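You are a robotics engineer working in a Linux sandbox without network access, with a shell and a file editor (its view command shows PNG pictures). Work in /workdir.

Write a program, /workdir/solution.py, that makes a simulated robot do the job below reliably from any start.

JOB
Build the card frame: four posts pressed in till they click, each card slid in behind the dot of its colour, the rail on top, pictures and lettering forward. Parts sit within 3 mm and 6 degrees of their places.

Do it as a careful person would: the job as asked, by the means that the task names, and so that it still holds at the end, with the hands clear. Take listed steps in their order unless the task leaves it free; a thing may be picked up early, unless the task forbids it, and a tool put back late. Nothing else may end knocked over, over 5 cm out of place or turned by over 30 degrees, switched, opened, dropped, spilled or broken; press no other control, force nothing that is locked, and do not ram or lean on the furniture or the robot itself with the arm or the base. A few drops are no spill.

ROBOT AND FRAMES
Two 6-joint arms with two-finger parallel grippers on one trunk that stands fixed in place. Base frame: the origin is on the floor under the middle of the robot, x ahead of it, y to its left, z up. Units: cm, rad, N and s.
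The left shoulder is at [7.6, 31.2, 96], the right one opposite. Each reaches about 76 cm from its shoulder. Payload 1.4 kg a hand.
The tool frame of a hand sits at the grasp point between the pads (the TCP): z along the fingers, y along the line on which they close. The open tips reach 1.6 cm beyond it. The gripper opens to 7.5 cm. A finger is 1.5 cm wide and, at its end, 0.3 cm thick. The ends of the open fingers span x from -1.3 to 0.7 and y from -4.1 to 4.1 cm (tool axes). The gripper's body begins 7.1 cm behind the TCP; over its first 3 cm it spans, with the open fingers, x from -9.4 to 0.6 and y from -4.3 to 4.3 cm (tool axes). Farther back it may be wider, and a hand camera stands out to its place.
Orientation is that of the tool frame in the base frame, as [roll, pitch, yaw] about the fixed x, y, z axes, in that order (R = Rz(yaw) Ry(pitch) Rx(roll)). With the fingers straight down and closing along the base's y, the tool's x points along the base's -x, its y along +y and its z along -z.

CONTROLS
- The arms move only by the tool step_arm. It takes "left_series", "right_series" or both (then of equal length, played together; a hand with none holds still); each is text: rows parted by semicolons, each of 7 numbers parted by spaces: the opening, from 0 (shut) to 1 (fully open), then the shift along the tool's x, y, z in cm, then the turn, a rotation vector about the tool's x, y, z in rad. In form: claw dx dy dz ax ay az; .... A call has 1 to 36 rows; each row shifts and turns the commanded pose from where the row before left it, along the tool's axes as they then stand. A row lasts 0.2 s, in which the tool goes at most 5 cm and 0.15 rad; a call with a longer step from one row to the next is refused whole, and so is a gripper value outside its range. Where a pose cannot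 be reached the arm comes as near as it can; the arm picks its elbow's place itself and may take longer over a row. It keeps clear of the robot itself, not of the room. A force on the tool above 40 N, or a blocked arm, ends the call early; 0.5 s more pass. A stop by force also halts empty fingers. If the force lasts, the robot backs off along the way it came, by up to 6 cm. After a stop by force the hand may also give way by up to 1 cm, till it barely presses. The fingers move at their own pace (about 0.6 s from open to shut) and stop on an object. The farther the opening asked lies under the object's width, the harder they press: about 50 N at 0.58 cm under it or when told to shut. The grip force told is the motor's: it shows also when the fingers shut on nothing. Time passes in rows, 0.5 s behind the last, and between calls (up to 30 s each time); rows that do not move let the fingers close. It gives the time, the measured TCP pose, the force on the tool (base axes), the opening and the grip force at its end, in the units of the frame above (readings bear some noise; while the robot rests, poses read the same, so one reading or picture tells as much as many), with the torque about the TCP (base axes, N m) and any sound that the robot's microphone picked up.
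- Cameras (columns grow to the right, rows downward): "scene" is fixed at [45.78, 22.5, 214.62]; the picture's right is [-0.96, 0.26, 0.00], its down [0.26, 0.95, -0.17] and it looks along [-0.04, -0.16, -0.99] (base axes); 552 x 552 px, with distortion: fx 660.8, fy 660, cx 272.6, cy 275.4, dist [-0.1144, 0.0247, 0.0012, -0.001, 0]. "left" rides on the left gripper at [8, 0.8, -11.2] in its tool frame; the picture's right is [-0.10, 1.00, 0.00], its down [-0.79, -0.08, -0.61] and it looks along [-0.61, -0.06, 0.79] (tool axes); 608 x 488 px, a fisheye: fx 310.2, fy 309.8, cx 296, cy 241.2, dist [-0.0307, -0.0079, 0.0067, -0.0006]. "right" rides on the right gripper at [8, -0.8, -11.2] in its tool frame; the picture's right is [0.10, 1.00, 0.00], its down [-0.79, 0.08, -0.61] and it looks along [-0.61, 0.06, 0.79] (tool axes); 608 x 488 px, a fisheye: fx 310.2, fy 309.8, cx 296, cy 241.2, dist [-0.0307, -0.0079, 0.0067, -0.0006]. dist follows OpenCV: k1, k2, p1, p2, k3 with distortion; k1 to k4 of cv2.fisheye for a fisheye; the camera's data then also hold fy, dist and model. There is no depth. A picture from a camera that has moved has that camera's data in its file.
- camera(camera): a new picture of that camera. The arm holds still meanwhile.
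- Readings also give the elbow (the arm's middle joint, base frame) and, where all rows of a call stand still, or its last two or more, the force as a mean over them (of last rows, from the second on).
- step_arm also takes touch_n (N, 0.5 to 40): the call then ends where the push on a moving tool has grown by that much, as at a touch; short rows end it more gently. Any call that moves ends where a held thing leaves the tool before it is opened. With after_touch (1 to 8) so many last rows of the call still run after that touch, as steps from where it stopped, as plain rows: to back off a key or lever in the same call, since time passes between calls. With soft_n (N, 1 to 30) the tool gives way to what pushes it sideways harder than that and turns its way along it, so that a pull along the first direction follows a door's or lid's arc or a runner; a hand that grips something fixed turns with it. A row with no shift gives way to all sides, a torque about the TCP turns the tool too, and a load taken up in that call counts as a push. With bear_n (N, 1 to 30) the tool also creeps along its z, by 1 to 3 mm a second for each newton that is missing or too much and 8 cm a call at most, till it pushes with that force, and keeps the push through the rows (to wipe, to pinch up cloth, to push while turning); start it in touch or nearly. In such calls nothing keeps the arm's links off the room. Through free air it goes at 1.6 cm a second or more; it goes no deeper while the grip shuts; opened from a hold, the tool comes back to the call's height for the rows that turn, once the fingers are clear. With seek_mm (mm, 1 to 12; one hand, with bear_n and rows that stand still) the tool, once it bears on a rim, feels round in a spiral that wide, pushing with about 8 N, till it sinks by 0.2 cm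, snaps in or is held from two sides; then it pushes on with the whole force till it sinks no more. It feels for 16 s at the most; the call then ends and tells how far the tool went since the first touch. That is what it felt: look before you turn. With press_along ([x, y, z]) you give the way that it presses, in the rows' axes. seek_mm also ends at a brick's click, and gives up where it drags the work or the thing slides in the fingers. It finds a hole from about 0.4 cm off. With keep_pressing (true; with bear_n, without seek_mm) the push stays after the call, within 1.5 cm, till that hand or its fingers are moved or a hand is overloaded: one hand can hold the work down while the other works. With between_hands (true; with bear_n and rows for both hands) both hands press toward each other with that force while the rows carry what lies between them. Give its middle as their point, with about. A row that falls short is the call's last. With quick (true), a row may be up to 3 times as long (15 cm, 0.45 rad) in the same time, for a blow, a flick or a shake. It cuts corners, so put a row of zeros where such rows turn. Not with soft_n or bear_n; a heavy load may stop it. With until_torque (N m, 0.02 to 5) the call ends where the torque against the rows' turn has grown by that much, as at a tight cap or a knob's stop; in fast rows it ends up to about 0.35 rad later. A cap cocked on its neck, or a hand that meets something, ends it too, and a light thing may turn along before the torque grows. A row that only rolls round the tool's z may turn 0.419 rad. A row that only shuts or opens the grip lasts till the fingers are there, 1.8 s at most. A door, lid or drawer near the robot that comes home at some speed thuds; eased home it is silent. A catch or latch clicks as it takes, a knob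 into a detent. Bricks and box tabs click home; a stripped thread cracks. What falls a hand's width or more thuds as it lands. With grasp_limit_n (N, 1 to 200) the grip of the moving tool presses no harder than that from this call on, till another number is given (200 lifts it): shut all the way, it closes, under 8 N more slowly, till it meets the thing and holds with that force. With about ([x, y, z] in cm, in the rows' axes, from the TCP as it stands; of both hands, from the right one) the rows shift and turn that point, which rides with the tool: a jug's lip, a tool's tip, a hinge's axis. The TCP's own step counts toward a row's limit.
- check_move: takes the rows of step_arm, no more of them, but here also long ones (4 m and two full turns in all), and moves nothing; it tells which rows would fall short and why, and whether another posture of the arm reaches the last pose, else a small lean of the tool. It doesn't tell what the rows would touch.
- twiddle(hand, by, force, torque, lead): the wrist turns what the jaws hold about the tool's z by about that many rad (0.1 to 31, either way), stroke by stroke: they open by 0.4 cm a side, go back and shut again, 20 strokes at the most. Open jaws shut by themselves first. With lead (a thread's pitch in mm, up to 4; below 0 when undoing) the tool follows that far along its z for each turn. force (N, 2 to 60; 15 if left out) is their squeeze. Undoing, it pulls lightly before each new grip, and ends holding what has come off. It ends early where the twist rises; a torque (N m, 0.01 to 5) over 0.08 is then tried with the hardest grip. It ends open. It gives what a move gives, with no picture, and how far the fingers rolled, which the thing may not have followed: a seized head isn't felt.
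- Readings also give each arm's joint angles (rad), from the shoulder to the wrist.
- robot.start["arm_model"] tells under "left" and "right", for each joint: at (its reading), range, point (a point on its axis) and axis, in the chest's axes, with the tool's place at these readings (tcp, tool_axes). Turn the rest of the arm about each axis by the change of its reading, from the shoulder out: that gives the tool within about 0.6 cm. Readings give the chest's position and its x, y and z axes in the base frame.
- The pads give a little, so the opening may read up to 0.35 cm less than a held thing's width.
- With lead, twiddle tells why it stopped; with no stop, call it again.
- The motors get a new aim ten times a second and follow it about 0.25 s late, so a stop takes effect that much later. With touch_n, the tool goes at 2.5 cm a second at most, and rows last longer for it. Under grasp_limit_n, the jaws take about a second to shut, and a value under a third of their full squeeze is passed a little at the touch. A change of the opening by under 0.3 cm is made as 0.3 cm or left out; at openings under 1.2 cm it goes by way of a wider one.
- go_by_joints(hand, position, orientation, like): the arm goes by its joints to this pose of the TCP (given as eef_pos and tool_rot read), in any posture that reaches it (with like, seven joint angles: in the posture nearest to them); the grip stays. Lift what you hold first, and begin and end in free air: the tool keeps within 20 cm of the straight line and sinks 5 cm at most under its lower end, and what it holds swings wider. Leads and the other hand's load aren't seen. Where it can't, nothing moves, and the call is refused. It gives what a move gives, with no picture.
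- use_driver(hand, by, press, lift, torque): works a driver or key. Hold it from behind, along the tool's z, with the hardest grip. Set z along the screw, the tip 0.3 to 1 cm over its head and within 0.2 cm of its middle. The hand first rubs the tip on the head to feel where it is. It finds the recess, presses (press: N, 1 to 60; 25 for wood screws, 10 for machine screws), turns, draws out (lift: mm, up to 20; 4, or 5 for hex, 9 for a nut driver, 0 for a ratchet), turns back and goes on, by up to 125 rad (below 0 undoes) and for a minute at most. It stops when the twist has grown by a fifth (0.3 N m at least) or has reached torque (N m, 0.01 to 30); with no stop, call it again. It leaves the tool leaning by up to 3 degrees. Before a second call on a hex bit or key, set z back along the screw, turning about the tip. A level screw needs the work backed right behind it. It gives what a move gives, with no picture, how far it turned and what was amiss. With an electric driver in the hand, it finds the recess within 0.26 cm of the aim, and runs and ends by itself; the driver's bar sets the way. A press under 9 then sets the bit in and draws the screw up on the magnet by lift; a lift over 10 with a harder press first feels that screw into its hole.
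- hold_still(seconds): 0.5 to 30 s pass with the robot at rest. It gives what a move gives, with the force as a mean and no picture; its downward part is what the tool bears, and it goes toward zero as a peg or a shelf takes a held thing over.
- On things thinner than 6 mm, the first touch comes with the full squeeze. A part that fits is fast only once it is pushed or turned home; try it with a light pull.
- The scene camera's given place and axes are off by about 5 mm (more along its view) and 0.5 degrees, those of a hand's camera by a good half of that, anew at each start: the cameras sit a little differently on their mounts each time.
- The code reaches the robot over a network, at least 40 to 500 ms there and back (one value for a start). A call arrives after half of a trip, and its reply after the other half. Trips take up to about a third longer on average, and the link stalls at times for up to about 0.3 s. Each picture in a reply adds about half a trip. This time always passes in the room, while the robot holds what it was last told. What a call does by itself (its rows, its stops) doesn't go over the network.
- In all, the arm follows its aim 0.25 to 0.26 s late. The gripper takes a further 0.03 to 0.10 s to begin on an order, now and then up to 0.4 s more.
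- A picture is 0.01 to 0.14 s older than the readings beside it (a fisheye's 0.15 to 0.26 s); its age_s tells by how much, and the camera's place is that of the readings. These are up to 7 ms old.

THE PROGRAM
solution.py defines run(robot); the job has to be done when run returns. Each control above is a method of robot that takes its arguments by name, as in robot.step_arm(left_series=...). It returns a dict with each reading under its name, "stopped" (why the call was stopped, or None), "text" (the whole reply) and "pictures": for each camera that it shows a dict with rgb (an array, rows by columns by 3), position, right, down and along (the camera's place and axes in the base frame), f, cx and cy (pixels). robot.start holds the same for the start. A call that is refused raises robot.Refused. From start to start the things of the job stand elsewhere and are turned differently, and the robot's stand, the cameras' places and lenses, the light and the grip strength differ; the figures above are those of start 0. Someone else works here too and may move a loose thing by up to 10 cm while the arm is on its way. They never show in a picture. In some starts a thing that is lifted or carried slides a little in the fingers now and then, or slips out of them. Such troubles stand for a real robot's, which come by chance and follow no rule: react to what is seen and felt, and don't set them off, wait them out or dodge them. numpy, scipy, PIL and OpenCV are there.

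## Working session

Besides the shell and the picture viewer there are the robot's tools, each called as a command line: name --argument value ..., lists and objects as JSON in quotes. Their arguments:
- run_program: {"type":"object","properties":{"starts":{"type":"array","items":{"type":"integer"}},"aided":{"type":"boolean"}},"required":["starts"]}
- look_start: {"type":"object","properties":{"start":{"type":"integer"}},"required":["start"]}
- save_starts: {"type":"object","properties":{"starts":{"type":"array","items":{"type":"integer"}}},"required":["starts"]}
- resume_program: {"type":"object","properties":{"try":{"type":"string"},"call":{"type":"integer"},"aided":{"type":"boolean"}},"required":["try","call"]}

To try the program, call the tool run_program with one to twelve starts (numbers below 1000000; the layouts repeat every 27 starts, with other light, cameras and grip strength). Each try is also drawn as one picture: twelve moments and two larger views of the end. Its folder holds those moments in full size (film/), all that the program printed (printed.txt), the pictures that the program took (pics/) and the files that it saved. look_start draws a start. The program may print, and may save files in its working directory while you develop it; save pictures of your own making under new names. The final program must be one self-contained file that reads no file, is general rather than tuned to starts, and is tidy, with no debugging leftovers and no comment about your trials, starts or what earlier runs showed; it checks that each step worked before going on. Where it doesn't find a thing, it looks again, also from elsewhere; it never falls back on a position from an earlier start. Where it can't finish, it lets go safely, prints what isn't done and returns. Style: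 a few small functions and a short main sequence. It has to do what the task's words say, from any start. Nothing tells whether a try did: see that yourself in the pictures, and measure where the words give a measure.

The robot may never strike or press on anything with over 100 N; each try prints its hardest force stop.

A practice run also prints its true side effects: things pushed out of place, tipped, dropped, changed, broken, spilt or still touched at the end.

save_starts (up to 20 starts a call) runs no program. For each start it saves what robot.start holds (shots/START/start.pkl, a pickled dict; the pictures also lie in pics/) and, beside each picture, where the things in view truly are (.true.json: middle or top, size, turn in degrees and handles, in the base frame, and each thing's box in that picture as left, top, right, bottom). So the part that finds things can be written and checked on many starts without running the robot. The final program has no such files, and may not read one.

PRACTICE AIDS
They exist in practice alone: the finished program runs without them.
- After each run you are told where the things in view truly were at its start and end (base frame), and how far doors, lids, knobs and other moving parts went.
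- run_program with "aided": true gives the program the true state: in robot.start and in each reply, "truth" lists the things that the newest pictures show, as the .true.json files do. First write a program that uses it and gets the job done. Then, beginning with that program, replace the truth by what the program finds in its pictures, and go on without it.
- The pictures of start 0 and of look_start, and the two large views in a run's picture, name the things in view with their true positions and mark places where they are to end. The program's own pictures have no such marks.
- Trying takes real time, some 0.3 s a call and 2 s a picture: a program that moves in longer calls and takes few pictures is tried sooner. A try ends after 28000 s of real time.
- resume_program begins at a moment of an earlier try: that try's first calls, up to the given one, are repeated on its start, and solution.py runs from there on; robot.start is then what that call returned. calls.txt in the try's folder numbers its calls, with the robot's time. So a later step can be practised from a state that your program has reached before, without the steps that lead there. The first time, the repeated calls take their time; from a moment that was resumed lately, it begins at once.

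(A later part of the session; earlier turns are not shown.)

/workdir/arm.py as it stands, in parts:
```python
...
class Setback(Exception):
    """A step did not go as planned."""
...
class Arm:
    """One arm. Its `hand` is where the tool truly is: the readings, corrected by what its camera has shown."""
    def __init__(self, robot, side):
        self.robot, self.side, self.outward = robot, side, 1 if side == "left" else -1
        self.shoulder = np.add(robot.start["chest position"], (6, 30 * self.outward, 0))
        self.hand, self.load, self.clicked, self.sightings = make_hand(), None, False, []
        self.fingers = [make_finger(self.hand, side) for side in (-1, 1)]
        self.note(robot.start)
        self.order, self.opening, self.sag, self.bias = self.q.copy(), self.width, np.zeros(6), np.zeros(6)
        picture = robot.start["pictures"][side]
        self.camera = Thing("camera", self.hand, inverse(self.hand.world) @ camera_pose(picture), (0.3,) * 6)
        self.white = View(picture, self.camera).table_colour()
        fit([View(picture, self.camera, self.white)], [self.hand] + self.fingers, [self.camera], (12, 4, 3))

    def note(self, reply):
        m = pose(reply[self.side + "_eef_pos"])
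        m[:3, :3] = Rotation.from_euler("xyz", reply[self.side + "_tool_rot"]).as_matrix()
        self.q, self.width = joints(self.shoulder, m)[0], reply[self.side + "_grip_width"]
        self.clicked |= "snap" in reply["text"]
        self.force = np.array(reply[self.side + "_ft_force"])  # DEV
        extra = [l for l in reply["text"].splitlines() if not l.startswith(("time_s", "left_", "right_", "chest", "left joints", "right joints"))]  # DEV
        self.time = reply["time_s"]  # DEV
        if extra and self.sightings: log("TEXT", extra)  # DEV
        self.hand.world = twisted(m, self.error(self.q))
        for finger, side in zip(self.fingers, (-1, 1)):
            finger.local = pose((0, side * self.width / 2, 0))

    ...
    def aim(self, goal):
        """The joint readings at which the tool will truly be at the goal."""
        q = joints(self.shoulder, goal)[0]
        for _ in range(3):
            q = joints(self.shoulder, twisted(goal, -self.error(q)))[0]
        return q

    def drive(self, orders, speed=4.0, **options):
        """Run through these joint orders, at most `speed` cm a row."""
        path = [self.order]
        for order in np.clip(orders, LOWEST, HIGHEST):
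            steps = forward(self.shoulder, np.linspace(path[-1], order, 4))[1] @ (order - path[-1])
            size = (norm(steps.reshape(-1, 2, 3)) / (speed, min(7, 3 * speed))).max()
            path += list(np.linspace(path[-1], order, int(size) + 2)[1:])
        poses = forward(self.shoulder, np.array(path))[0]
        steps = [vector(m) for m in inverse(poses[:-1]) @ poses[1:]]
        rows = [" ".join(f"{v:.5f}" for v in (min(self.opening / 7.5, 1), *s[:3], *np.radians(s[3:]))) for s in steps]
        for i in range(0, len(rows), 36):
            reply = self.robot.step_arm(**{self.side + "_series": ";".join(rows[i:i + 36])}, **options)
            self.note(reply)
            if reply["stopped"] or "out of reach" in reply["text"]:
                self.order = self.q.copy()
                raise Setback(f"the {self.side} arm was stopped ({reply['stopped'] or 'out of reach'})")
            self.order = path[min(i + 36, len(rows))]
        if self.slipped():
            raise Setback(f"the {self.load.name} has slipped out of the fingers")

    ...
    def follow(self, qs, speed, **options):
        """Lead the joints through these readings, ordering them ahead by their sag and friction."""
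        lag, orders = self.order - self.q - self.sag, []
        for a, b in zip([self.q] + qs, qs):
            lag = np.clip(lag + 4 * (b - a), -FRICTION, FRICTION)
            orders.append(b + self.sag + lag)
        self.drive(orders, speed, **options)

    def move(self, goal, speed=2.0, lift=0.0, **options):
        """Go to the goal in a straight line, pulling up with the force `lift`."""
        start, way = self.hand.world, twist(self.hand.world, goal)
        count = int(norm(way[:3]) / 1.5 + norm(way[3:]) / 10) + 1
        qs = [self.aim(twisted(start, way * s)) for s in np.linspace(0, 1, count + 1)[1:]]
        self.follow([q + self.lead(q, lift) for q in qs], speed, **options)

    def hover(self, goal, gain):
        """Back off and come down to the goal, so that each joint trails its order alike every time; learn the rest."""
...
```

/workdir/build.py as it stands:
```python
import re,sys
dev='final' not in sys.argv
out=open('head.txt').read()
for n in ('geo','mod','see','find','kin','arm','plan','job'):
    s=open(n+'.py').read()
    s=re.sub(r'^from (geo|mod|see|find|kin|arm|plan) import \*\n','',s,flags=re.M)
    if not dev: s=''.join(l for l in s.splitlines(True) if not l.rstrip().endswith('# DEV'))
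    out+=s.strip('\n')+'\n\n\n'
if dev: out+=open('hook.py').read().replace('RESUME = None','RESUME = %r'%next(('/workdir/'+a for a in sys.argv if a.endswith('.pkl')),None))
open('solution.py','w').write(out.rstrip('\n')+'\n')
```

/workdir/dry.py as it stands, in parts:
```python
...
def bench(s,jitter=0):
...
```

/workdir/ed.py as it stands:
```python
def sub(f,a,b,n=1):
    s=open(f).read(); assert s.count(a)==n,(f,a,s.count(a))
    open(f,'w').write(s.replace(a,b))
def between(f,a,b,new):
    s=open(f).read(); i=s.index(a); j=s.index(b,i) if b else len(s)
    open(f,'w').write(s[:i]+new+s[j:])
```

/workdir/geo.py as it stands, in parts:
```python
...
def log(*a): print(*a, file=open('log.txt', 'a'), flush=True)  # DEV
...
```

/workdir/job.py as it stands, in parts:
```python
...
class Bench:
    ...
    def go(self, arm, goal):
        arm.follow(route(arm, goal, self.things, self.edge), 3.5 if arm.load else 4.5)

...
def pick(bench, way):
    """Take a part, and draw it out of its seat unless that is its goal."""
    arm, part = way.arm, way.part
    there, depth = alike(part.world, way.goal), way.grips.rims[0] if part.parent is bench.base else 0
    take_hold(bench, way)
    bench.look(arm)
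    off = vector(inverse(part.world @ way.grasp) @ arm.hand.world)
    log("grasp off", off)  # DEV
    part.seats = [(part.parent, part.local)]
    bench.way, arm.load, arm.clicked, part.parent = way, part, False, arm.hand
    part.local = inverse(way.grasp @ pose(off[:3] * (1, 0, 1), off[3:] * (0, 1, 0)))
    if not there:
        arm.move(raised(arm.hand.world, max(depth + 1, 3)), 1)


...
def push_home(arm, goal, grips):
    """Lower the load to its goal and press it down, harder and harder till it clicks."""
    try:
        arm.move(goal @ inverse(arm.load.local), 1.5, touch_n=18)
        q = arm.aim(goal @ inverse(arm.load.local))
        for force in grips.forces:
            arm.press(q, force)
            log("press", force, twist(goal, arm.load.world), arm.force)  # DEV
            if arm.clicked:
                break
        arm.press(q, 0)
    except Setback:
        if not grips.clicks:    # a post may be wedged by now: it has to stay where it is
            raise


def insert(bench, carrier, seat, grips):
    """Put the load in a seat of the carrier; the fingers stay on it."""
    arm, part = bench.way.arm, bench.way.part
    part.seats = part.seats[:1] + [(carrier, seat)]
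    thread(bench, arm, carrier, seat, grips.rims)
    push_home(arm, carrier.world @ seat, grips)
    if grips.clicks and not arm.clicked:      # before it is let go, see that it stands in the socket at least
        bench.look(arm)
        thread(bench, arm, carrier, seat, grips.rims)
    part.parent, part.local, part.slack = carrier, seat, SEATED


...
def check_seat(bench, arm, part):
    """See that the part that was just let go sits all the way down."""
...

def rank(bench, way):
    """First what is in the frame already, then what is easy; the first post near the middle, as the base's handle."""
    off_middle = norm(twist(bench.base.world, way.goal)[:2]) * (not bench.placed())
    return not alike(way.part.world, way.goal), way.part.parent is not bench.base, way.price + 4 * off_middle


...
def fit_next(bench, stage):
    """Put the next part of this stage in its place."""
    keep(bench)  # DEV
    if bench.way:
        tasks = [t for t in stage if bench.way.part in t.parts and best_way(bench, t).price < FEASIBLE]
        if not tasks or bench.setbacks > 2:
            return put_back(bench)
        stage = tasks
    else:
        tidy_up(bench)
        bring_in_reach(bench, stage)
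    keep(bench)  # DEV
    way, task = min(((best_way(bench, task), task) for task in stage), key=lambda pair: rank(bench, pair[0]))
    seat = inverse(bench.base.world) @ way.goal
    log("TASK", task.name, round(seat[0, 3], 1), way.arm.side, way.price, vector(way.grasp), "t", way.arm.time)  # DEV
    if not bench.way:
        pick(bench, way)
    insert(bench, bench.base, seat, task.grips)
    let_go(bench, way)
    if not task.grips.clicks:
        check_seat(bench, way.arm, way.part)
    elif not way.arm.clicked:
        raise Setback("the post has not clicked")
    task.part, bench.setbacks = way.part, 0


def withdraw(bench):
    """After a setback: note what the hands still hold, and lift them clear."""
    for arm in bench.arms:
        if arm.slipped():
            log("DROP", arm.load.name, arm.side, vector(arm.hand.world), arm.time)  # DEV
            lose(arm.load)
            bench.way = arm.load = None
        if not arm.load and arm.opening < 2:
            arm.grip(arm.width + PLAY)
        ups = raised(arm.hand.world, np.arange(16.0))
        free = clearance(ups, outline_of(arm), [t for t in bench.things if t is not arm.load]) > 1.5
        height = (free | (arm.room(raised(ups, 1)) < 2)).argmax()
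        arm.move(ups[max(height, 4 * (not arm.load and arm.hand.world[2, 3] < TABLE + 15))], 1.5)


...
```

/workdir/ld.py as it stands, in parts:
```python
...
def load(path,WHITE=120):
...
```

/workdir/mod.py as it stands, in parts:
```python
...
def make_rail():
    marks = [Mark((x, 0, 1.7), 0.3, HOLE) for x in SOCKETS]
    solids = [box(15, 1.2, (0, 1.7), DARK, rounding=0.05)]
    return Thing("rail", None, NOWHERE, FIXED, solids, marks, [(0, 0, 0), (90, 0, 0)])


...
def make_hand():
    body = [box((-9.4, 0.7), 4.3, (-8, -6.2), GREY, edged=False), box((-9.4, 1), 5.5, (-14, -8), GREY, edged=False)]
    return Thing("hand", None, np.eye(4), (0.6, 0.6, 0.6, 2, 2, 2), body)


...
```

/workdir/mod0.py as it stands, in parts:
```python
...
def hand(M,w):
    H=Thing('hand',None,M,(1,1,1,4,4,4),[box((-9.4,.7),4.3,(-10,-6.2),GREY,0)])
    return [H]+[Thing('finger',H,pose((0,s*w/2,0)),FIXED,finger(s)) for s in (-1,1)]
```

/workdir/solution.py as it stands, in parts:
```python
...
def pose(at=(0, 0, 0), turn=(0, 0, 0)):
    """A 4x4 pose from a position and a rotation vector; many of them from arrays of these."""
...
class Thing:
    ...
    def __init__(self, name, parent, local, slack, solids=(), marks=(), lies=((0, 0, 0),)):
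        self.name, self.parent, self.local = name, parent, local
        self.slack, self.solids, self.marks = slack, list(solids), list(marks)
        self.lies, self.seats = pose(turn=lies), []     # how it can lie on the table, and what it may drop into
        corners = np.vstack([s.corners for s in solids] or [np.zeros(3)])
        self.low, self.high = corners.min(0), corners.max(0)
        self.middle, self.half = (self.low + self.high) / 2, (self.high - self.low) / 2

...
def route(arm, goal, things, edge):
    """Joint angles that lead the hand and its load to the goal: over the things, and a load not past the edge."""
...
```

```bash
cd /workdir && python3 - <<'EOF'
from ed import *
sub('mod.py', '''        self.lies, self.seats = pose(turn=lies), []''', '''        self.clicked = False                            # whether it was heard to click into its seat
        self.lies, self.seats = pose(turn=lies), []''')
sub('arm.py', "self.hand, self.load, self.clicked, self.sightings = make_hand(), None, False, []",
    "self.hand, self.load, self.sightings = make_hand(), None, []")
sub('arm.py', '''        self.clicked |= "snap" in reply["text"]
''', '''        if self.load and "snap" in reply["text"]:
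            self.load.clicked = True
''')
sub('job.py', '''    bench.way, arm.load, arm.clicked, part.parent = way, part, False, arm.hand
''', '''    bench.way, arm.load, part.parent = way, part, arm.hand
''')
sub('job.py', '''    if not there:
        arm.move(''', '''    if not there:
        part.clicked = False
        arm.move(''')
sub('job.py', "            if arm.clicked:\n", "            if arm.load.clicked:\n")
sub('job.py', "    if grips.clicks and not arm.clicked:      # before", "    if grips.clicks and not part.clicked:     # before")
between('job.py', '''    insert(bench, bench.base, seat, task.grips)
''', '''def withdraw''', '''    finish(bench, task, seat)


''')
sub('job.py', '''def rank(bench, way):''', '''def finish(bench, task, seat):
    """Seat the load and let it go. The task is done if it has clicked, or else is seen to sit all the way down."""
    way = bench.way
    insert(bench, bench.base, seat, task.grips)
    if task.grips.clicks and way.part.clicked:
        task.part = way.part
    let_go(bench, way)
    if not task.part:
        if task.grips.clicks and bench.setbacks < 5:
            raise Setback("the post has not clicked")
        check_seat(bench, way.arm, way.part)
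        if task.grips.clicks:
            print("One post is down and has been pressed hard, but its click was not heard.")
    task.part, bench.setbacks = way.part, 0


def rank(bench, way):''')
EOF
grep -n "clicked" *.py | grep -v "^solution\|^final\|^old" | cut -c1-170
cp old9/hook.py hook.py && python3 build.py && cat >> solution.py <<'EOF'

FAULTS = dict(cut=1, n=0)
plain_let_go, plain_note = let_go, Arm.note
def let_go(bench, way):
    plain_let_go(bench, way)
    if way.part.clicked and FAULTS['cut']:
        FAULTS['cut'] = 0
        raise Setback("injected after the click")
def note(self, reply):
    if "snap" in reply["text"]:
        FAULTS['n'] += 1
        if FAULTS['n'] == 3:
            log("DEAF"); reply = dict(reply, text="")
    plain_note(self, reply)
Arm.note = note
EOF
python3 -c "import solution"
```

```text
arm.py:26:        self.hand, self.load, self.clicked, self.sightings = make_hand(), None, False, []
arm.py:39:        self.clicked |= "snap" in reply["text"]
dry.py:17:    b.arms=[types.SimpleNamespace(clicked=True,shoulder=np.array((6,y,96.)),side=n,load=None,time=0) for y,n in((30,'L'),(-30,'R'))]
e.py:49:            if arm.clicked:
e.py:66:    elif not way.arm.clicked:
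e.py:67:        raise Setback("the post has not clicked")
e6.py:83:    if grips.clicks and not arm.clicked:      # before it is let go, see that it stands in the socket at least
job.py:287:    bench.way, arm.load, arm.clicked, part.parent = way, part, False, arm.hand
job.py:386:            if arm.clicked:
job.py:400:    if grips.clicks and not arm.clicked:      # before it is let go, see that it stands in the socket at least
job.py:615:    elif not way.arm.clicked:
job.py:616:        raise Setback("the post has not clicked")
sol_019.py:531:        self.hand, self.load, self.clicked, self.sightings = make_hand(), None, False, []
sol_019.py:544:        self.clicked |= "snap" in reply["text"]
sol_019.py:988:    arm.load, arm.clicked, part.parent = part, False, arm.hand
sol_019.py:1147:        if arm.clicked:
sol_019.py:1150:    if clicks and not arm.clicked:
sol_dev.py:599:        self.hand, self.load, self.clicked, self.sightings = make_hand(), None, False, []
sol_dev.py:612:        self.clicked |= "snap" in reply["text"]
sol_dev.py:1163:    bench.way, arm.load, arm.clicked, part.parent = way, part, False, arm.hand
sol_dev.py:1255:            if arm.clicked:
sol_dev.py:1259:        if not arm.clicked:
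sol_dev.py:1261:    if grips.clicks and not arm.clicked:Traceback (most recent call last):
  File "<stdin>", line 2, in <module>
  File "/workdir/ed.py", line 2, in sub
    s=open(f).read(); assert s.count(a)==n,(f,a,s.count(a))
                             ^^^^^^^^^^^^^
AssertionError: ('mod.py', '        self.lies, self.seats = pose(turn=lies), []', 0)
```

run_program --starts '[524]' --aided true

```text
start 524: the program crashed; ended at 65 s after 40 calls; force stops 0; side effects: none; picture: runs/053_start524/film.png
truly, at the start (base frame, cm): frame base middle [49.0, -14.8, 76.1], turned -93.0 degrees; prize card middle [48.0, -41.2, 81.1], turned -96.0 degrees; prize card middle [42.2, -38.2, 81.1], turned -96.0 degrees; prize card middle [36.0, -39.9, 81.1], turned -96.0 degrees; frame rail middle [41.0, -12.2, 75.8], turned -93.0 degrees; grooved post middle [38.1, 13.8, 82.4], turned -64.0 degrees; grooved post middle [47.1, 18.1, 82.4], turned -64.0 degrees; grooved post middle [40.5, 8.8, 82.4], turned -64.0 degrees; grooved post middle [49.5, 13.1, 82.4], turned -64.0 degrees; card holder middle [42.1, -39.4, 76.3], turned -96.0 degrees; block battery middle [58.5, -28.5, 75.8], turned -90.0 degrees; plastic drawer tag middle [57.0, -38.0, 75.3], turned -90.0 degrees; battery tester test button middle [62.7, -19.0, 77.8], slid to -0.0 (shut 0.0, open 0.3); tag printer clear button middle [62.4, -38.2, 78.8], slid to -0.0 (shut 0.0, open 0.3); post holder middle [43.8, 13.5, 76.1], turned -64.0 degrees; transfer coaster middle [61.5, 43.0, 76.0], turned -3.0 degrees
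truly, at the end (base frame, cm): frame base middle [49.0, -14.8, 76.1], turned -93.0 degrees; prize card middle [48.0, -41.2, 81.1], turned -96.0 degrees; prize card middle [42.2, -38.2, 81.1], turned -96.0 degrees; prize card middle [36.0, -39.9, 81.1], turned -96.0 degrees; frame rail middle [41.0, -12.2, 75.8], turned -93.0 degrees; grooved post middle [38.1, 13.8, 82.4], turned -64.0 degrees; grooved post middle [47.1, 18.1, 82.4], turned -64.0 degrees; grooved post middle [49.2, -10.6, 82.5], turned -93.0 degrees; grooved post middle [49.5, 13.1, 82.4], turned -64.0 degrees; colored pencil middle [64.0, -3.6, 83.3], turned 0.0 degrees; colored pencil middle [66.5, -7.9, 83.3], turned 0.0 degrees; battery tester test button middle [62.7, -19.0, 77.8], slid to -0.0 (shut 0.0, open 0.3); post holder middle [43.8, 13.5, 76.1], turned -64.0 degrees; pencil cup middle [66.5, -5.0, 79.0], turned 0.0 degrees; colored pencil middle [69.0, -3.5, 83.3], turned 0.0 degrees; battery tester middle [66.5, -19.0, 76.7], turned -90.0 degrees
truly, parts that move: battery tester test button slides from 0 (shut) to 3 (open) mm: -0 at the start, -0 to -0 on the way, -0 at the end; tag printer clear button slides from 0 (shut) to 3 (open) mm: -0 at the start, -0 to -0 on the way, -0 at the end; tag printer print button slides from 0 (shut) to 3 (open) mm: -0 at the start, -0 to -0 on the way, -0 at the end
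Traceback (most recent call last):
  File "solution.py", line 1713, in run
    return real_run(Spy(robot))
  File "solution.py", line 1645, in run
    return build(bench)
  File "solution.py", line 1615, in build
    fit_next(bench, bench.open_stages()[0])
    ~~~~~~~~^^^^^^^^^^^^^^^^^^^^^^^^^^^^^^^
  File "solution.py", line 1587, in fit_next
    let_go(bench, way)
    ~~~~~~^^^^^^^^^^^^
  File "solution.py", line 1729, in let_go
    if way.part.clicked and FAULTS['cut']:
       ^^^^^^^^^^^^^^^^
AttributeError: 'Thing' object has no attribute 'clicked'
```

```bash
cd /workdir && grep -ln "self.lies, self.seats" geo.py mod.py && cat > e20.py <<'EOF'
from ed import *
sub('geo.py', '''        self.lies, self.seats = pose(turn=lies), []''', '''        self.clicked = False                            # whether it was heard to click into its seat
        self.lies, self.seats = pose(turn=lies), []''')
sub('arm.py', "self.hand, self.load, self.clicked, self.sightings = make_hand(), None, False, []",
    "self.hand, self.load, self.sightings = make_hand(), None, []")
sub('arm.py', '''        self.clicked |= "snap" in reply["text"]
''', '''        if self.load and "snap" in reply["text"]:
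            self.load.clicked = True
''')
sub('job.py', '''    bench.way, arm.load, arm.clicked, part.parent = way, part, False, arm.hand
''', '''    bench.way, arm.load, part.parent = way, part, arm.hand
''')
sub('job.py', '''    if not there:
        arm.move(''', '''    if not there:
        part.clicked = False
        arm.move(''')
sub('job.py', "            if arm.clicked:\n", "            if arm.load.clicked:\n")
sub('job.py', "    if grips.clicks and not arm.clicked:      # before", "    if grips.clicks and not part.clicked:     # before")
between('job.py', '''    insert(bench, bench.base, seat, task.grips)
''', '''def withdraw''', '''    finish(bench, task, seat)


''')
sub('job.py', '''def rank(bench, way):''', '''def finish(bench, task, seat):
    """Seat the load and let it go. The task is done if it has clicked, or else is seen to sit all the way down."""
    way = bench.way
    insert(bench, bench.base, seat, task.grips)
    if task.grips.clicks and way.part.clicked:
        task.part = way.part
    let_go(bench, way)
    if not task.part:
        if task.grips.clicks and bench.setbacks < 5:
            raise Setback("the post has not clicked")
        check_seat(bench, way.arm, way.part)
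        if task.grips.clicks:
            print("One post is down and has been pressed hard, but its click was not heard.")
    task.part, bench.setbacks = way.part, 0


def rank(bench, way):''')
EOF
python3 e20.py && grep -n "clicked" geo.py mod.py arm.py plan.py job.py | cut -c1-150 && sed -n '/^def fit_next/,/^def withdraw/p' job.py | tail -9 | cut -c1-120 && python3 build.py && cat >> solution.py <<'EOF'

FAULTS = dict(cut=1, n=0)
plain_let_go, plain_note = let_go, Arm.note
def let_go(bench, way):
    plain_let_go(bench, way)
    if way.part.clicked and FAULTS['cut']:
        FAULTS['cut'] = 0
        raise Setback("injected after the click")
def note(self, reply):
    if "snap" in reply["text"]:
        FAULTS['n'] += 1
        if FAULTS['n'] == 3:
            log("DEAF"); reply = dict(reply, text="")
    plain_note(self, reply)
Arm.note = note
EOF
python3 -c "import solution; print(solution.make_rail().clicked)"
```

```text
geo.py
geo.py:117:        self.clicked = False                            # whether it was heard to click into its seat
arm.py:40:            self.load.clicked = True
job.py:290:        part.clicked = False
job.py:387:            if arm.load.clicked:
job.py:401:    if grips.clicks and not part.clicked:     # before it is let go, see that it stands in the socket at least
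job.py:576:    """Seat the load and let it go. The task is done if it has clicked, or else is seen to sit all the way down."""
job.py:579:    if task.grips.clicks and way.part.clicked:
job.py:584:            raise Setback("the post has not clicked")
    way, task = min(((best_way(bench, task), task) for task in stage), key=lambda pair: rank(bench, pair[0]))
    seat = inverse(bench.base.world) @ way.goal
    log("TASK", task.name, round(seat[0, 3], 1), way.arm.side, way.price, vector(way.grasp), "t", way.arm.time)  # DEV
    if not bench.way:
        pick(bench, way)
    finish(bench, task, seat)


def withdraw(bench):
False
```

run_program --starts '[524]' --aided true

```text
start 524: the program ran to its end; ended at 925 s after 591 calls; force stops 0; side effects: none; picture: runs/054_start524/film.png
truly, at the start (base frame, cm): frame base middle [49.0, -14.8, 76.1], turned -93.0 degrees; prize card middle [48.0, -41.2, 81.1], turned -96.0 degrees; prize card middle [42.2, -38.2, 81.1], turned -96.0 degrees; prize card middle [36.0, -39.9, 81.1], turned -96.0 degrees; frame rail middle [41.0, -12.2, 75.8], turned -93.0 degrees; grooved post middle [38.1, 13.8, 82.4], turned -64.0 degrees; grooved post middle [47.1, 18.1, 82.4], turned -64.0 degrees; grooved post middle [40.5, 8.8, 82.4], turned -64.0 degrees; grooved post middle [49.5, 13.1, 82.4], turned -64.0 degrees; card holder middle [42.1, -39.4, 76.3], turned -96.0 degrees; block battery middle [58.5, -28.5, 75.8], turned -90.0 degrees; plastic drawer tag middle [57.0, -38.0, 75.3], turned -90.0 degrees; battery tester test button middle [62.7, -19.0, 77.8], slid to -0.0 (shut 0.0, open 0.3); tag printer clear button middle [62.4, -38.2, 78.8], slid to -0.0 (shut 0.0, open 0.3); post holder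 middle [43.8, 13.5, 76.1], turned -64.0 degrees; transfer coaster middle [61.5, 43.0, 76.0], turned -3.0 degrees
truly, at the end (base frame, cm): frame base middle [48.0, -16.5, 76.1], turned -94.0 degrees; prize card middle [48.6, -8.1, 82.3], turned -94.0 degrees; prize card middle [48.0, -16.5, 82.3], turned -94.0 degrees; prize card middle [47.4, -24.9, 82.3], turned -94.0 degrees; frame rail middle [48.0, -16.5, 88.5], turned -94.0 degrees; grooved post middle [48.3, -12.3, 82.5], turned -94.0 degrees; grooved post middle [47.1, -29.1, 82.5], turned -94.0 degrees; grooved post middle [47.7, -20.7, 82.5], turned -94.0 degrees; grooved post middle [48.9, -4.0, 82.5], turned -94.0 degrees; card holder middle [42.1, -39.4, 76.3], turned -96.0 degrees; plastic drawer tag middle [57.0, -46.0, 75.3], turned -90.0 degrees
truly, parts that move: battery tester test button slides from 0 (shut) to 3 (open) mm: -0 at the start, -0 to -0 on the way, -0 at the end; tag printer clear button slides from 0 (shut) to 3 (open) mm: -0 at the start, -0 to -0 on the way, -0 at the end; tag printer print button slides from 0 (shut) to 3 (open) mm: -0 at the start, -0 to -0 on the way, -0 at the end; card scanner scan button slides from 0 (shut) to 3 (open) mm: -0 at the start, -0 to -0 on the way, -0 at the end; tag printer m button slides from 0 (shut) to 3 (open) mm: -0 at the start, -0 to -0 on the way, -0 at the end; tag printer o button slides from 0 (shut) to 3 (open) mm: -0 at the start, -0 to -0 on the way, -0 at the end; tag printer r button slides from 0 (shut) to 3 (open) mm: -0 at the start, -0 to -0 on the way, -0 at the end
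Setback: injected after the click
Setback: the post has not clicked
Setback: the post has not clicked
Setback: the post has not clicked
Setback: the post has not clicked
Setback: the post has not clicked
One post is down and has been pressed hard, but its click was not heard.
Setback: the right arm was stopped (out of reach)
Setback: the right hand does not get to its goal
Setback: the card does not sit right
Setback: the card is not where it was
Setback: the right hand does not get to its goal
```

```bash
cd /workdir && python3 sm.py 054; grep -n "TEXT.*reach\|SETBACK\|TASK\|DRAG\|shift\|placed" runs/054_start524/log.txt | cut -c1-210 | tail -32; cat runs/047*/solution.py | head -50
```

```text
runs/054_start524 | P4.2 r p2:. | SETBACK injected after the click | P-4.2 r p6:.. | P-12.6 l p8:. press30 press35 | SETBACK the post has not clicked | P-12.6 r p7: press30 press35 | SETBACK the post has not clicked | P-12.6 r p8: press30 press35 | SETBACK the post has not clicked | P-12.6 r p10: press30 press35 | SETBACK the post has not clicked | P-12.6 r p6: press30 press35 | SETBACK the post has not clicked | P-12.6 r p6: press30 press35 z0.04 t359 | P12.6 r p20:. h.71>.91SLID[ 0.82 -0. 0.71 0.03 0.04 0.01]. | SETBACK the right arm was stopped (out of reach) | DRAG base | SETBACK the right hand does not get to its goal | DRAG base | R0.0 r p4:...... z0.31 t557 | SETBACK the card does not sit right | R0.0 r p6: z-0.05 t595 | B8.4 r p5:... z-0.02 t657 | G-8.4 r p7:......... | SETBACK the card is not where it was | G-8.4 r p9: | SETBACK the right hand does not get to its goal | G-8.4 r p9: z-0.05 t839 | RAIL0.0 r p6:.... z0.01 t911
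134:SETBACK the post has not clicked
140:TASK a post -12.6 right 10.0 [  0.     0.2    8.   107.28 107.28 -33.83] t 254.9
154:SETBACK the post has not clicked
160:TASK a post -12.6 right 5.625 [  0.     0.2    8.   110.4  110.4  -29.58] t 292.4
174:SETBACK the post has not clicked
180:TASK a post -12.6 right 6.327298386588813 [  0.     0.2    8.   116.4  116.4  -20.53] t 329.2
195:placed [-0.03  0.02  0.04 -0.08  0.07 -0.06]
197:shift base 33.05861010456305 33.05861010456305 [0. 0. 0.] 33.05861010456305 [0. 0. 0.]
199:TASK a post 12.6 right 19.59087820521102 [  0.     0.2    8.    97.52  97.52 -45.48] t 359.5
227:TEXT ["right hand out of reach, approached as far as the arm can: row 1 (row 1: the arm can't take that pose from this posture; short by 0.0 cm and 0.07 rad)", 'stops so far: 1']
228:SETBACK the right arm was stopped (out of reach)
237:shift base 35.84743930214629 20.668853474154293 [ -7.5   0.  -16. ] 28.45650394799975 [-1.5 -1.5  0. ]
238:DRAG base [ 49.9  -15.71  75.    -0.    -0.   -92.86] [ 48.4  -17.21  75.    -0.    -0.   -92.86] 0.625 right [  0.     0.2    4.5  116.4  116.4  -20.53]
251:SETBACK the right hand does not get to its goal
259:shift base 35.45818690879054 20.81727357868817 [ -7.5   0.  -16. ] 28.592406053167423 [-1.5 -1.5  0. ]
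260:DRAG base [ 49.89 -15.71  75.    -0.    -0.   -93.08] [ 48.39 -17.21  75.    -0.    -0.   -93.08] 0.625 right [  0.     0.2    4.5  116.4  116.4  -20.53]
286:TASK the red card 0.0 right 3.7686656663346265 [   0.3    -0.      8.2  -178.46    0.     23.49] t 467.1
392:placed [-0.   -0.04  0.31  1.4   0.07  0.44]
393:SETBACK the card does not sit right
402:shift base 25.896725869015643 25.896725869015643 [0. 0. 0.] 25.896725869015643 [0. 0. 0.]
404:TASK the red card 0.0 right 5.6589829395723 [   0.3    -0.      8.2  -175.73    0.     38.96] t 567.3
434:placed [-0.01  0.03 -0.05 -0.22 -0.03 -0.17]
437:TASK the blue card 8.4 right 4.717393552223193 [   0.3    -0.      8.2  -178.46    0.     23.49] t 595.4
504:placed [ 0.01 -0.02 -0.02  0.08  0.11  0.17]
507:TASK the green card -8.4 right 7.320228924094472 [   0.3    -0.      8.2  -175.73    0.     38.96] t 657.8
650:SETBACK the card is not where it was
668:TASK the green card -8.4 right 8.859311207868934 [   0.3    -0.      8.2  -175.73    0.     38.96] t 796.6
681:SETBACK the right hand does not get to its goal
690:TASK the green card -8.4 right 8.981572510689213 [   0.3    -0.      8.2  -175.73    0.     38.96] t 818.5
714:placed [-0.01 -0.02 -0.05 -0.03 -0.07 -0.17]
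717:TASK the rail 0.0 right 6.459805297818379 [   0.      0.      2.   -177.27    0.     31.26] t 839.8
801:placed [-0.03  0.01  0.01  0.06 -0.11  0.11]
def run(robot):
    def go(rows):
        r = robot.step_arm(left_series=rows)
        print(r["left_eef_pos"], r["left_tool_rot"], r["stopped"], [l for l in r["text"].splitlines() if "reach" in l or "command" in l])
    go("1 0 0 0 0 0 0")
    go(";".join(["1 0 0 -4 0 0 0"] * 12))
    go("1 0 0 0 0 0 0;1 0 0 0 0 0 0")
    go(";".join(["1 0 0 4 0 0 0"] * 4))
    go("1 0 0 0 0 0 0;1 0 0 0 0 0 0")
```

```bash
cd /workdir && sed -n '218,258p' runs/054_start524/log.txt | grep -v "KEEP\|TRUTH" | cut -c1-150; grep -n "miss" arm.py | cut -c1-200; python3 - <<'EOF'
import pickle, glob, numpy as np, sys
sys.argv=['x']
import solution as S
np.set_printoptions(precision=2, suppress=True)
class U(pickle.Unpickler):
    def persistent_load(self, k): return S.CLASSES[k]
for d in ('runs/054_start524','runs/046_start291'):
  for f in sorted(glob.glob(d+'/state_*.pkl'), key=lambda f:int(f.split('_')[-1][:-4]))[5::2]:
    try: b=U(open(f,'rb')).load()
    except Exception as e: print(f,e); break
    a=b.arms[1]; print(f.split('/')[-1], 'sag',a.sag,'order-q',a.order-a.q)
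EOF
```

```text
sunk [-0.08  0.6   1.2  -0.08  0.6   1.2 ] [-2.7 -0.5  6.6]
hold 0.71 0.91 6 SLID [ 0.82 -0.    0.71  0.03  0.04  0.01]
look 63 r t401 0.94 597 base 0.97 100 s0.96 post 0.97 157 s0.97 jump [ 0.01 -0.04  0.08 -0.06 -0.1  -0.1 ]
look 64 l t385 0.92 1084 base 0.97 208 s0.93 post 0.90 84 s0.90 jump [ 0.01  0.   -0.01 -0.01  0.02 -0.01]
seen [-0.01  0.04  0.14 -0.01  0.04  0.14] [ -0.    -0.75   9.07  98.23  98.26 -44.61]
press 12 [-0.39 -0.   -0.24 -0.39  0.7   0.1 ] [-0.3 -0.3 12.2]
press 18 [-0.76 -0.15 -0.57 -0.41  1.28 -0.1 ] [ 0.5  0.6 16. ]
press 24 [-1.11 -0.08 -1.09 -0.42  2.25  0.11] [ 2.7 -0.2 18.5]
TEXT ['heard: snap', 'stops so far: 1', 'stopped in row 5 (right hand): the arm was blocked; the commanded pose is now the measured one']
TEXT ["right hand out of reach, approached as far as the arm can: row 1 (row 1: the arm can't take that pose from this posture; short by 0.0 cm and 0.
SETBACK the right arm was stopped (out of reach)
TEXT ['stops so far: 1']
TEXT ['stops so far: 1']
TEXT ['stops so far: 1']
TEXT ['stops so far: 1']
look 65 None t0 0.89 1365
shift base 35.84743930214629 20.668853474154293 [ -7.5   0.  -16. ] 28.45650394799975 [-1.5 -1.5  0. ]
DRAG base [ 49.9  -15.71  75.    -0.    -0.   -92.86] [ 48.4  -17.21  75.    -0.    -0.   -92.86] 0.625 right [  0.     0.2    4.5  116.4  116.4  -20.
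TEXT ['stops so far: 1']
look 66 r t428 0.92 963 post 0.90 97 s0.91 jump [ 0.12  0.12  0.13  0.09 -0.09  0.02]
miss [-1.28  0.54 -1.38  0.04  0.06  0.43]
TEXT ['stops so far: 1']
miss [-1.44  0.44 -1.91  0.08  0.46  0.31]
TEXT ['stops so far: 1']
miss [-1.42 -0.16 -2.27 -0.4   1.7  -0.2 ]
TEXT ['stops so far: 1']
miss [-1.31 -0.1  -1.8  -0.11  2.08 -0.22]
TEXT ['stops so far: 1']
miss [-1.18 -0.07 -1.29 -0.01  2.07 -0.01]
TEXT ['stops so far: 1']
SETBACK the right hand does not get to its goal
TEXT ['stops so far: 1']
TEXT ['stops so far: 1']
TEXT ['stops so far: 1']
look 67 None t0 0.89 1368
130:            log("miss", twist(goal, self.hand.world))  # DEV
state_183.pkl sag [ 0.06 -0.11 -0.03 -0.19 -0.05 -0.09] order-q [-0.28 -0.22 -0.2   0.47  0.28  0.2 ]
state_218.pkl sag [ 0.03 -0.25  0.08 -0.2  -0.1  -0.23] order-q [-0.37 -0.82  1.12  0.12 -0.22 -0.21]
state_254.pkl sag [-0.05 -0.59  0.63 -0.75 -0.1  -0.33] order-q [-0.36 -0.99  1.48 -0.57 -0.11 -0.28]
state_292.pkl sag [-0.03  0.1  -0.04 -0.38 -0.12  0.08] order-q [-0.28 -0.64  1.04  0.03  0.48  0.24]
state_329.pkl sag [ 0.05  0.07 -0.03 -0.24 -0.01  0.09] order-q [-0.69 -1.03  1.53 -0.2   0.81  0.81]
state_413.pkl sag [ 0.28 -0.04  0.55 -0.14 -0.16 -0.21] order-q [0. 0. 0. 0. 0. 0.]
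state_438.pkl sag [-0.48  1.72 -6.2   4.66  0.25  0.54] order-q [-0.28  2.55 -6.06  4.33  0.56  0.81]
state_467.pkl sag [-0.47  1.29 -4.74  4.25  0.22  0.36] order-q [-0.52  0.99 -6.86  4.93  0.46  0.48]
state_567.pkl sag [ -0.84   4.86 -12.6    7.29   0.31   0.97] order-q [ 1.37  2.91 -6.26  3.66 -0.54 -1.84]
state_657.pkl sag [ -0.43   4.42 -11.36   6.65   0.13   0.75] order-q [-0.51  2.36 -9.92  6.42  0.38  0.94]
state_796.pkl sag [ -0.95   5.76 -14.25   8.21   0.45   0.96] order-q [-2.49  2.27 -4.72  1.71  0.87  2.23]
state_818.pkl sag [-0.84  3.27 -8.98  6.3   0.12  0.85] order-q [ 1.78  2.51 -5.6   3.41 -0.85 -2.16]
state_222.pkl sag [-0.23 -0.17 -0.26 -0.26  0.2   0.05] order-q [-1.21 -0.23 -0.43  0.19  1.13  0.74]
state_281.pkl sag [-0.16 -1.14  0.59 -0.81 -0.35 -0.24] order-q [-0.21 -1.5  -0.19 -0.26 -0.2  -0.03]
state_369.pkl sag [-0.27 -1.21  0.33 -0.49 -0.19 -0.02] order-q [-0.31 -1.76 -0.04 -0.24  0.07  0.21]
```

```bash
cd /workdir && cat > e21.py <<'EOF'
from ed import *
sub('arm.py', "self.hand, self.load, self.sightings = make_hand(), None, []",
    "self.hand, self.load, self.sightings, self.stopped = make_hand(), None, [], False")
sub('arm.py', "                self.order = self.q.copy()\n", "                self.order, self.stopped = self.q.copy(), True\n")
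sub('arm.py', '''    def move(self, goal, speed=2.0, lift=0.0, **options):''', '''    def cross(self, qs):
        """Follow a route through free air; there the readings tell the robot's aim, if a stop has left it unknown."""
        if self.stopped:
            log("RESYNC rough", self.side, self.q + self.sag - self.order)  # DEV
            self.order = self.q + self.sag
        self.follow(qs, 3.5 if self.load else 4.5)
        if self.stopped:
            here = self.hand.world
            self.hover(here, 0)
            log("RESYNC fine", self.side, self.q - self.aim(here))  # DEV
            self.order, self.stopped = self.order + self.q - self.aim(here), False

    def move(self, goal, speed=2.0, lift=0.0, **options):''')
sub('job.py', "arm.follow(route(arm, goal, self.things, self.edge), 3.5 if arm.load else 4.5)",
    "arm.cross(route(arm, goal, self.things, self.edge))")
EOF
python3 e21.py && python3 build.py && cat >> solution.py <<'EOF'

FAULTS = dict(n=0)
plain_let_go = let_go
def let_go(bench, way):
    plain_let_go(bench, way)
    log("SAG", way.arm.side, way.arm.sag)
    FAULTS['n'] += 1
    if FAULTS['n'] == 1:
        a = way.arm
        a.robot.step_arm(**{a.side + "_series": "%.3f 1.3 0.5 -1.2 0.02 0.07 0" % (a.opening / 7.5)})
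        a.stopped = True
        raise Setback("injected offset")
EOF
python3 -c "import solution; print('ok')"; grep -n "touch_n" job.py arm.py | cut -c1-140
```

```text
ok
job.py:267:    arm.move(raised(part.world @ way.grasp, 0.7), 1.5, touch_n=15)
job.py:382:        arm.move(goal @ inverse(arm.load.local), 1.5, touch_n=18)
job.py:670:        attempt(way.arm.move, lowered(way.part, way.part.world) @ inverse(way.part.local), touch_n=15)
```

run_program --starts '[524]' --aided true

```text
start 524: the program ran to its end; ended at 495 s after 304 calls; force stops 0; side effects: none; picture: runs/055_start524/film.png
truly, at the start (base frame, cm): frame base middle [49.0, -14.8, 76.1], turned -93.0 degrees; prize card middle [48.0, -41.2, 81.1], turned -96.0 degrees; prize card middle [42.2, -38.2, 81.1], turned -96.0 degrees; prize card middle [36.0, -39.9, 81.1], turned -96.0 degrees; frame rail middle [41.0, -12.2, 75.8], turned -93.0 degrees; grooved post middle [38.1, 13.8, 82.4], turned -64.0 degrees; grooved post middle [47.1, 18.1, 82.4], turned -64.0 degrees; grooved post middle [40.5, 8.8, 82.4], turned -64.0 degrees; grooved post middle [49.5, 13.1, 82.4], turned -64.0 degrees; card holder middle [42.1, -39.4, 76.3], turned -96.0 degrees; block battery middle [58.5, -28.5, 75.8], turned -90.0 degrees; plastic drawer tag middle [57.0, -38.0, 75.3], turned -90.0 degrees; battery tester test button middle [62.7, -19.0, 77.8], slid to -0.0 (shut 0.0, open 0.3); tag printer clear button middle [62.4, -38.2, 78.8], slid to -0.0 (shut 0.0, open 0.3); post holder middle [43.8, 13.5, 76.1], turned -64.0 degrees; transfer coaster middle [61.5, 43.0, 76.0], turned -3.0 degrees
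truly, at the end (base frame, cm): frame base middle [47.6, -16.3, 76.1], turned -93.0 degrees; prize card middle [48.0, -8.0, 82.3], turned -93.0 degrees; prize card middle [47.6, -16.3, 82.3], turned -93.0 degrees; prize card middle [47.2, -24.6, 82.3], turned -93.0 degrees; frame rail middle [47.6, -16.2, 88.5], turned -93.0 degrees; grooved post middle [47.4, -20.5, 82.5], turned -93.0 degrees; grooved post middle [48.2, -3.7, 82.5], turned -93.0 degrees; grooved post middle [47.8, -12.1, 82.5], turned -93.0 degrees; grooved post middle [47.0, -28.9, 82.5], turned -93.0 degrees; card holder middle [42.1, -39.4, 76.3], turned -96.0 degrees; plastic drawer tag middle [57.0, -46.0, 75.3], turned -90.0 degrees; plastic drawer tag middle [57.0, -38.0, 75.3], turned -90.0 degrees
truly, parts that move: battery tester test button slides from 0 (shut) to 3 (open) mm: -0 at the start, -0 to -0 on the way, -0 at the end; tag printer clear button slides from 0 (shut) to 3 (open) mm: -0 at the start, -0 to -0 on the way, -0 at the end; tag printer print button slides from 0 (shut) to 3 (open) mm: -0 at the start, -0 to -0 on the way, -0 at the end; card scanner scan button slides from 0 (shut) to 3 (open) mm: -0 at the start, -0 to -0 on the way, -0 at the end; tag printer m button slides from 0 (shut) to 3 (open) mm: -0 at the start, -0 to -0 on the way, -0 at the end; tag printer o button slides from 0 (shut) to 3 (open) mm: -0 at the start, -0 to -0 on the way, -0 at the end; tag printer r button slides from 0 (shut) to 3 (open) mm: -0 at the start, -0 to -0 on the way, -0 at the end
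Setback: injected offset
Setback: the right arm was stopped (stopped in row 1 (right hand): the held thing left the tool; the commanded pose is now the measured one)
```

```bash
cd /workdir && python3 sm.py 055; grep -h "SAG\|RESYNC\|SETBACK\|TEXT.*reach" runs/055_start524/log.txt | cut -c1-170
```

```text
runs/055_start524 | P-4.2 r p2:.. | SETBACK injected offset | P4.2 r p6:.. | P-12.6 l p7:. | P12.6 r p16:.. press30 | DRAG base | R0.0 r p4:. z-0.01 t304 | B8.4 r p5:. z-0.01 t349 | G-8.4 r p7:.. z-0.03 t400 | RAIL0.0 r p50: | SETBACK the right arm was stopped (stopped in row 1 (right hand): the held thing left the tool; the commanded  | DROP rail right [ 41.88 -13.44 80.29 -115.75 121.8 14.95] 421.4 | RAIL0.0 r p9:.. z-0.03 t481
SAG right [ 0.07 -0.22 -0.06 -0.09 -0.11 -0.14]
SETBACK injected offset
RESYNC rough right [ 1.13  1.06 -4.58  6.83  0.3  -1.7 ]
RESYNC fine right [ 1.02  0.31 -0.72  0.67 -1.12 -0.71]
SAG right [ 0.13 -0.33 -0.13 -0.06 -0.54  0.11]
SAG left [-0.14 -0.02 -0.3   0.18  0.11  0.23]
SAG right [ 0.23 -0.33 -0.37 -0.03 -0.43  0.31]
SAG right [ 0.02  0.37  0.3  -0.2  -0.41  0.31]
SAG right [ 0.42 -1.    0.58 -0.67 -0.46 -0.16]
SAG right [ 0.37 -0.81  0.27 -0.34 -0.54 -0.12]
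SAG right [ 0.33 -0.6  -0.22 -0.11 -0.34  0.03]
SETBACK the right arm was stopped (stopped in row 1 (right hand): the held thing left the tool; the commanded pose is now the measured one)
RESYNC rough right [-0.02  0.65  0.13 -0.01 -0.22  0.25]
RESYNC fine right [-0.89 -0.68 -0.07  0.52  0.31  0.61]
SAG right [ 0.09 -0.55  0.81 -0.19 -0.66 -0.1 ]
```

```bash
cd /workdir && python3 build.py final && python3 -c "import solution; print('ok')" && grep -n "DEV\|[^.]log(\|pickle\|truth\|FAULTS\|RESYNC" solution.py; awk 'length>120' solution.py | wc -l; cp solution.py final_v3.py; mkdir -p old10 && cp geo.py mod.py see.py find.py kin.py arm.py plan.py job.py head.txt hook.py old10/; python3 -m pyflakes solution.py 2>&1 | head -5; md5sum solution.py
```

```text
ok
0
python3.13: No module named pyflakes
cecb7e51f98f50f240a2f19af8ce24ca  solution.py
```

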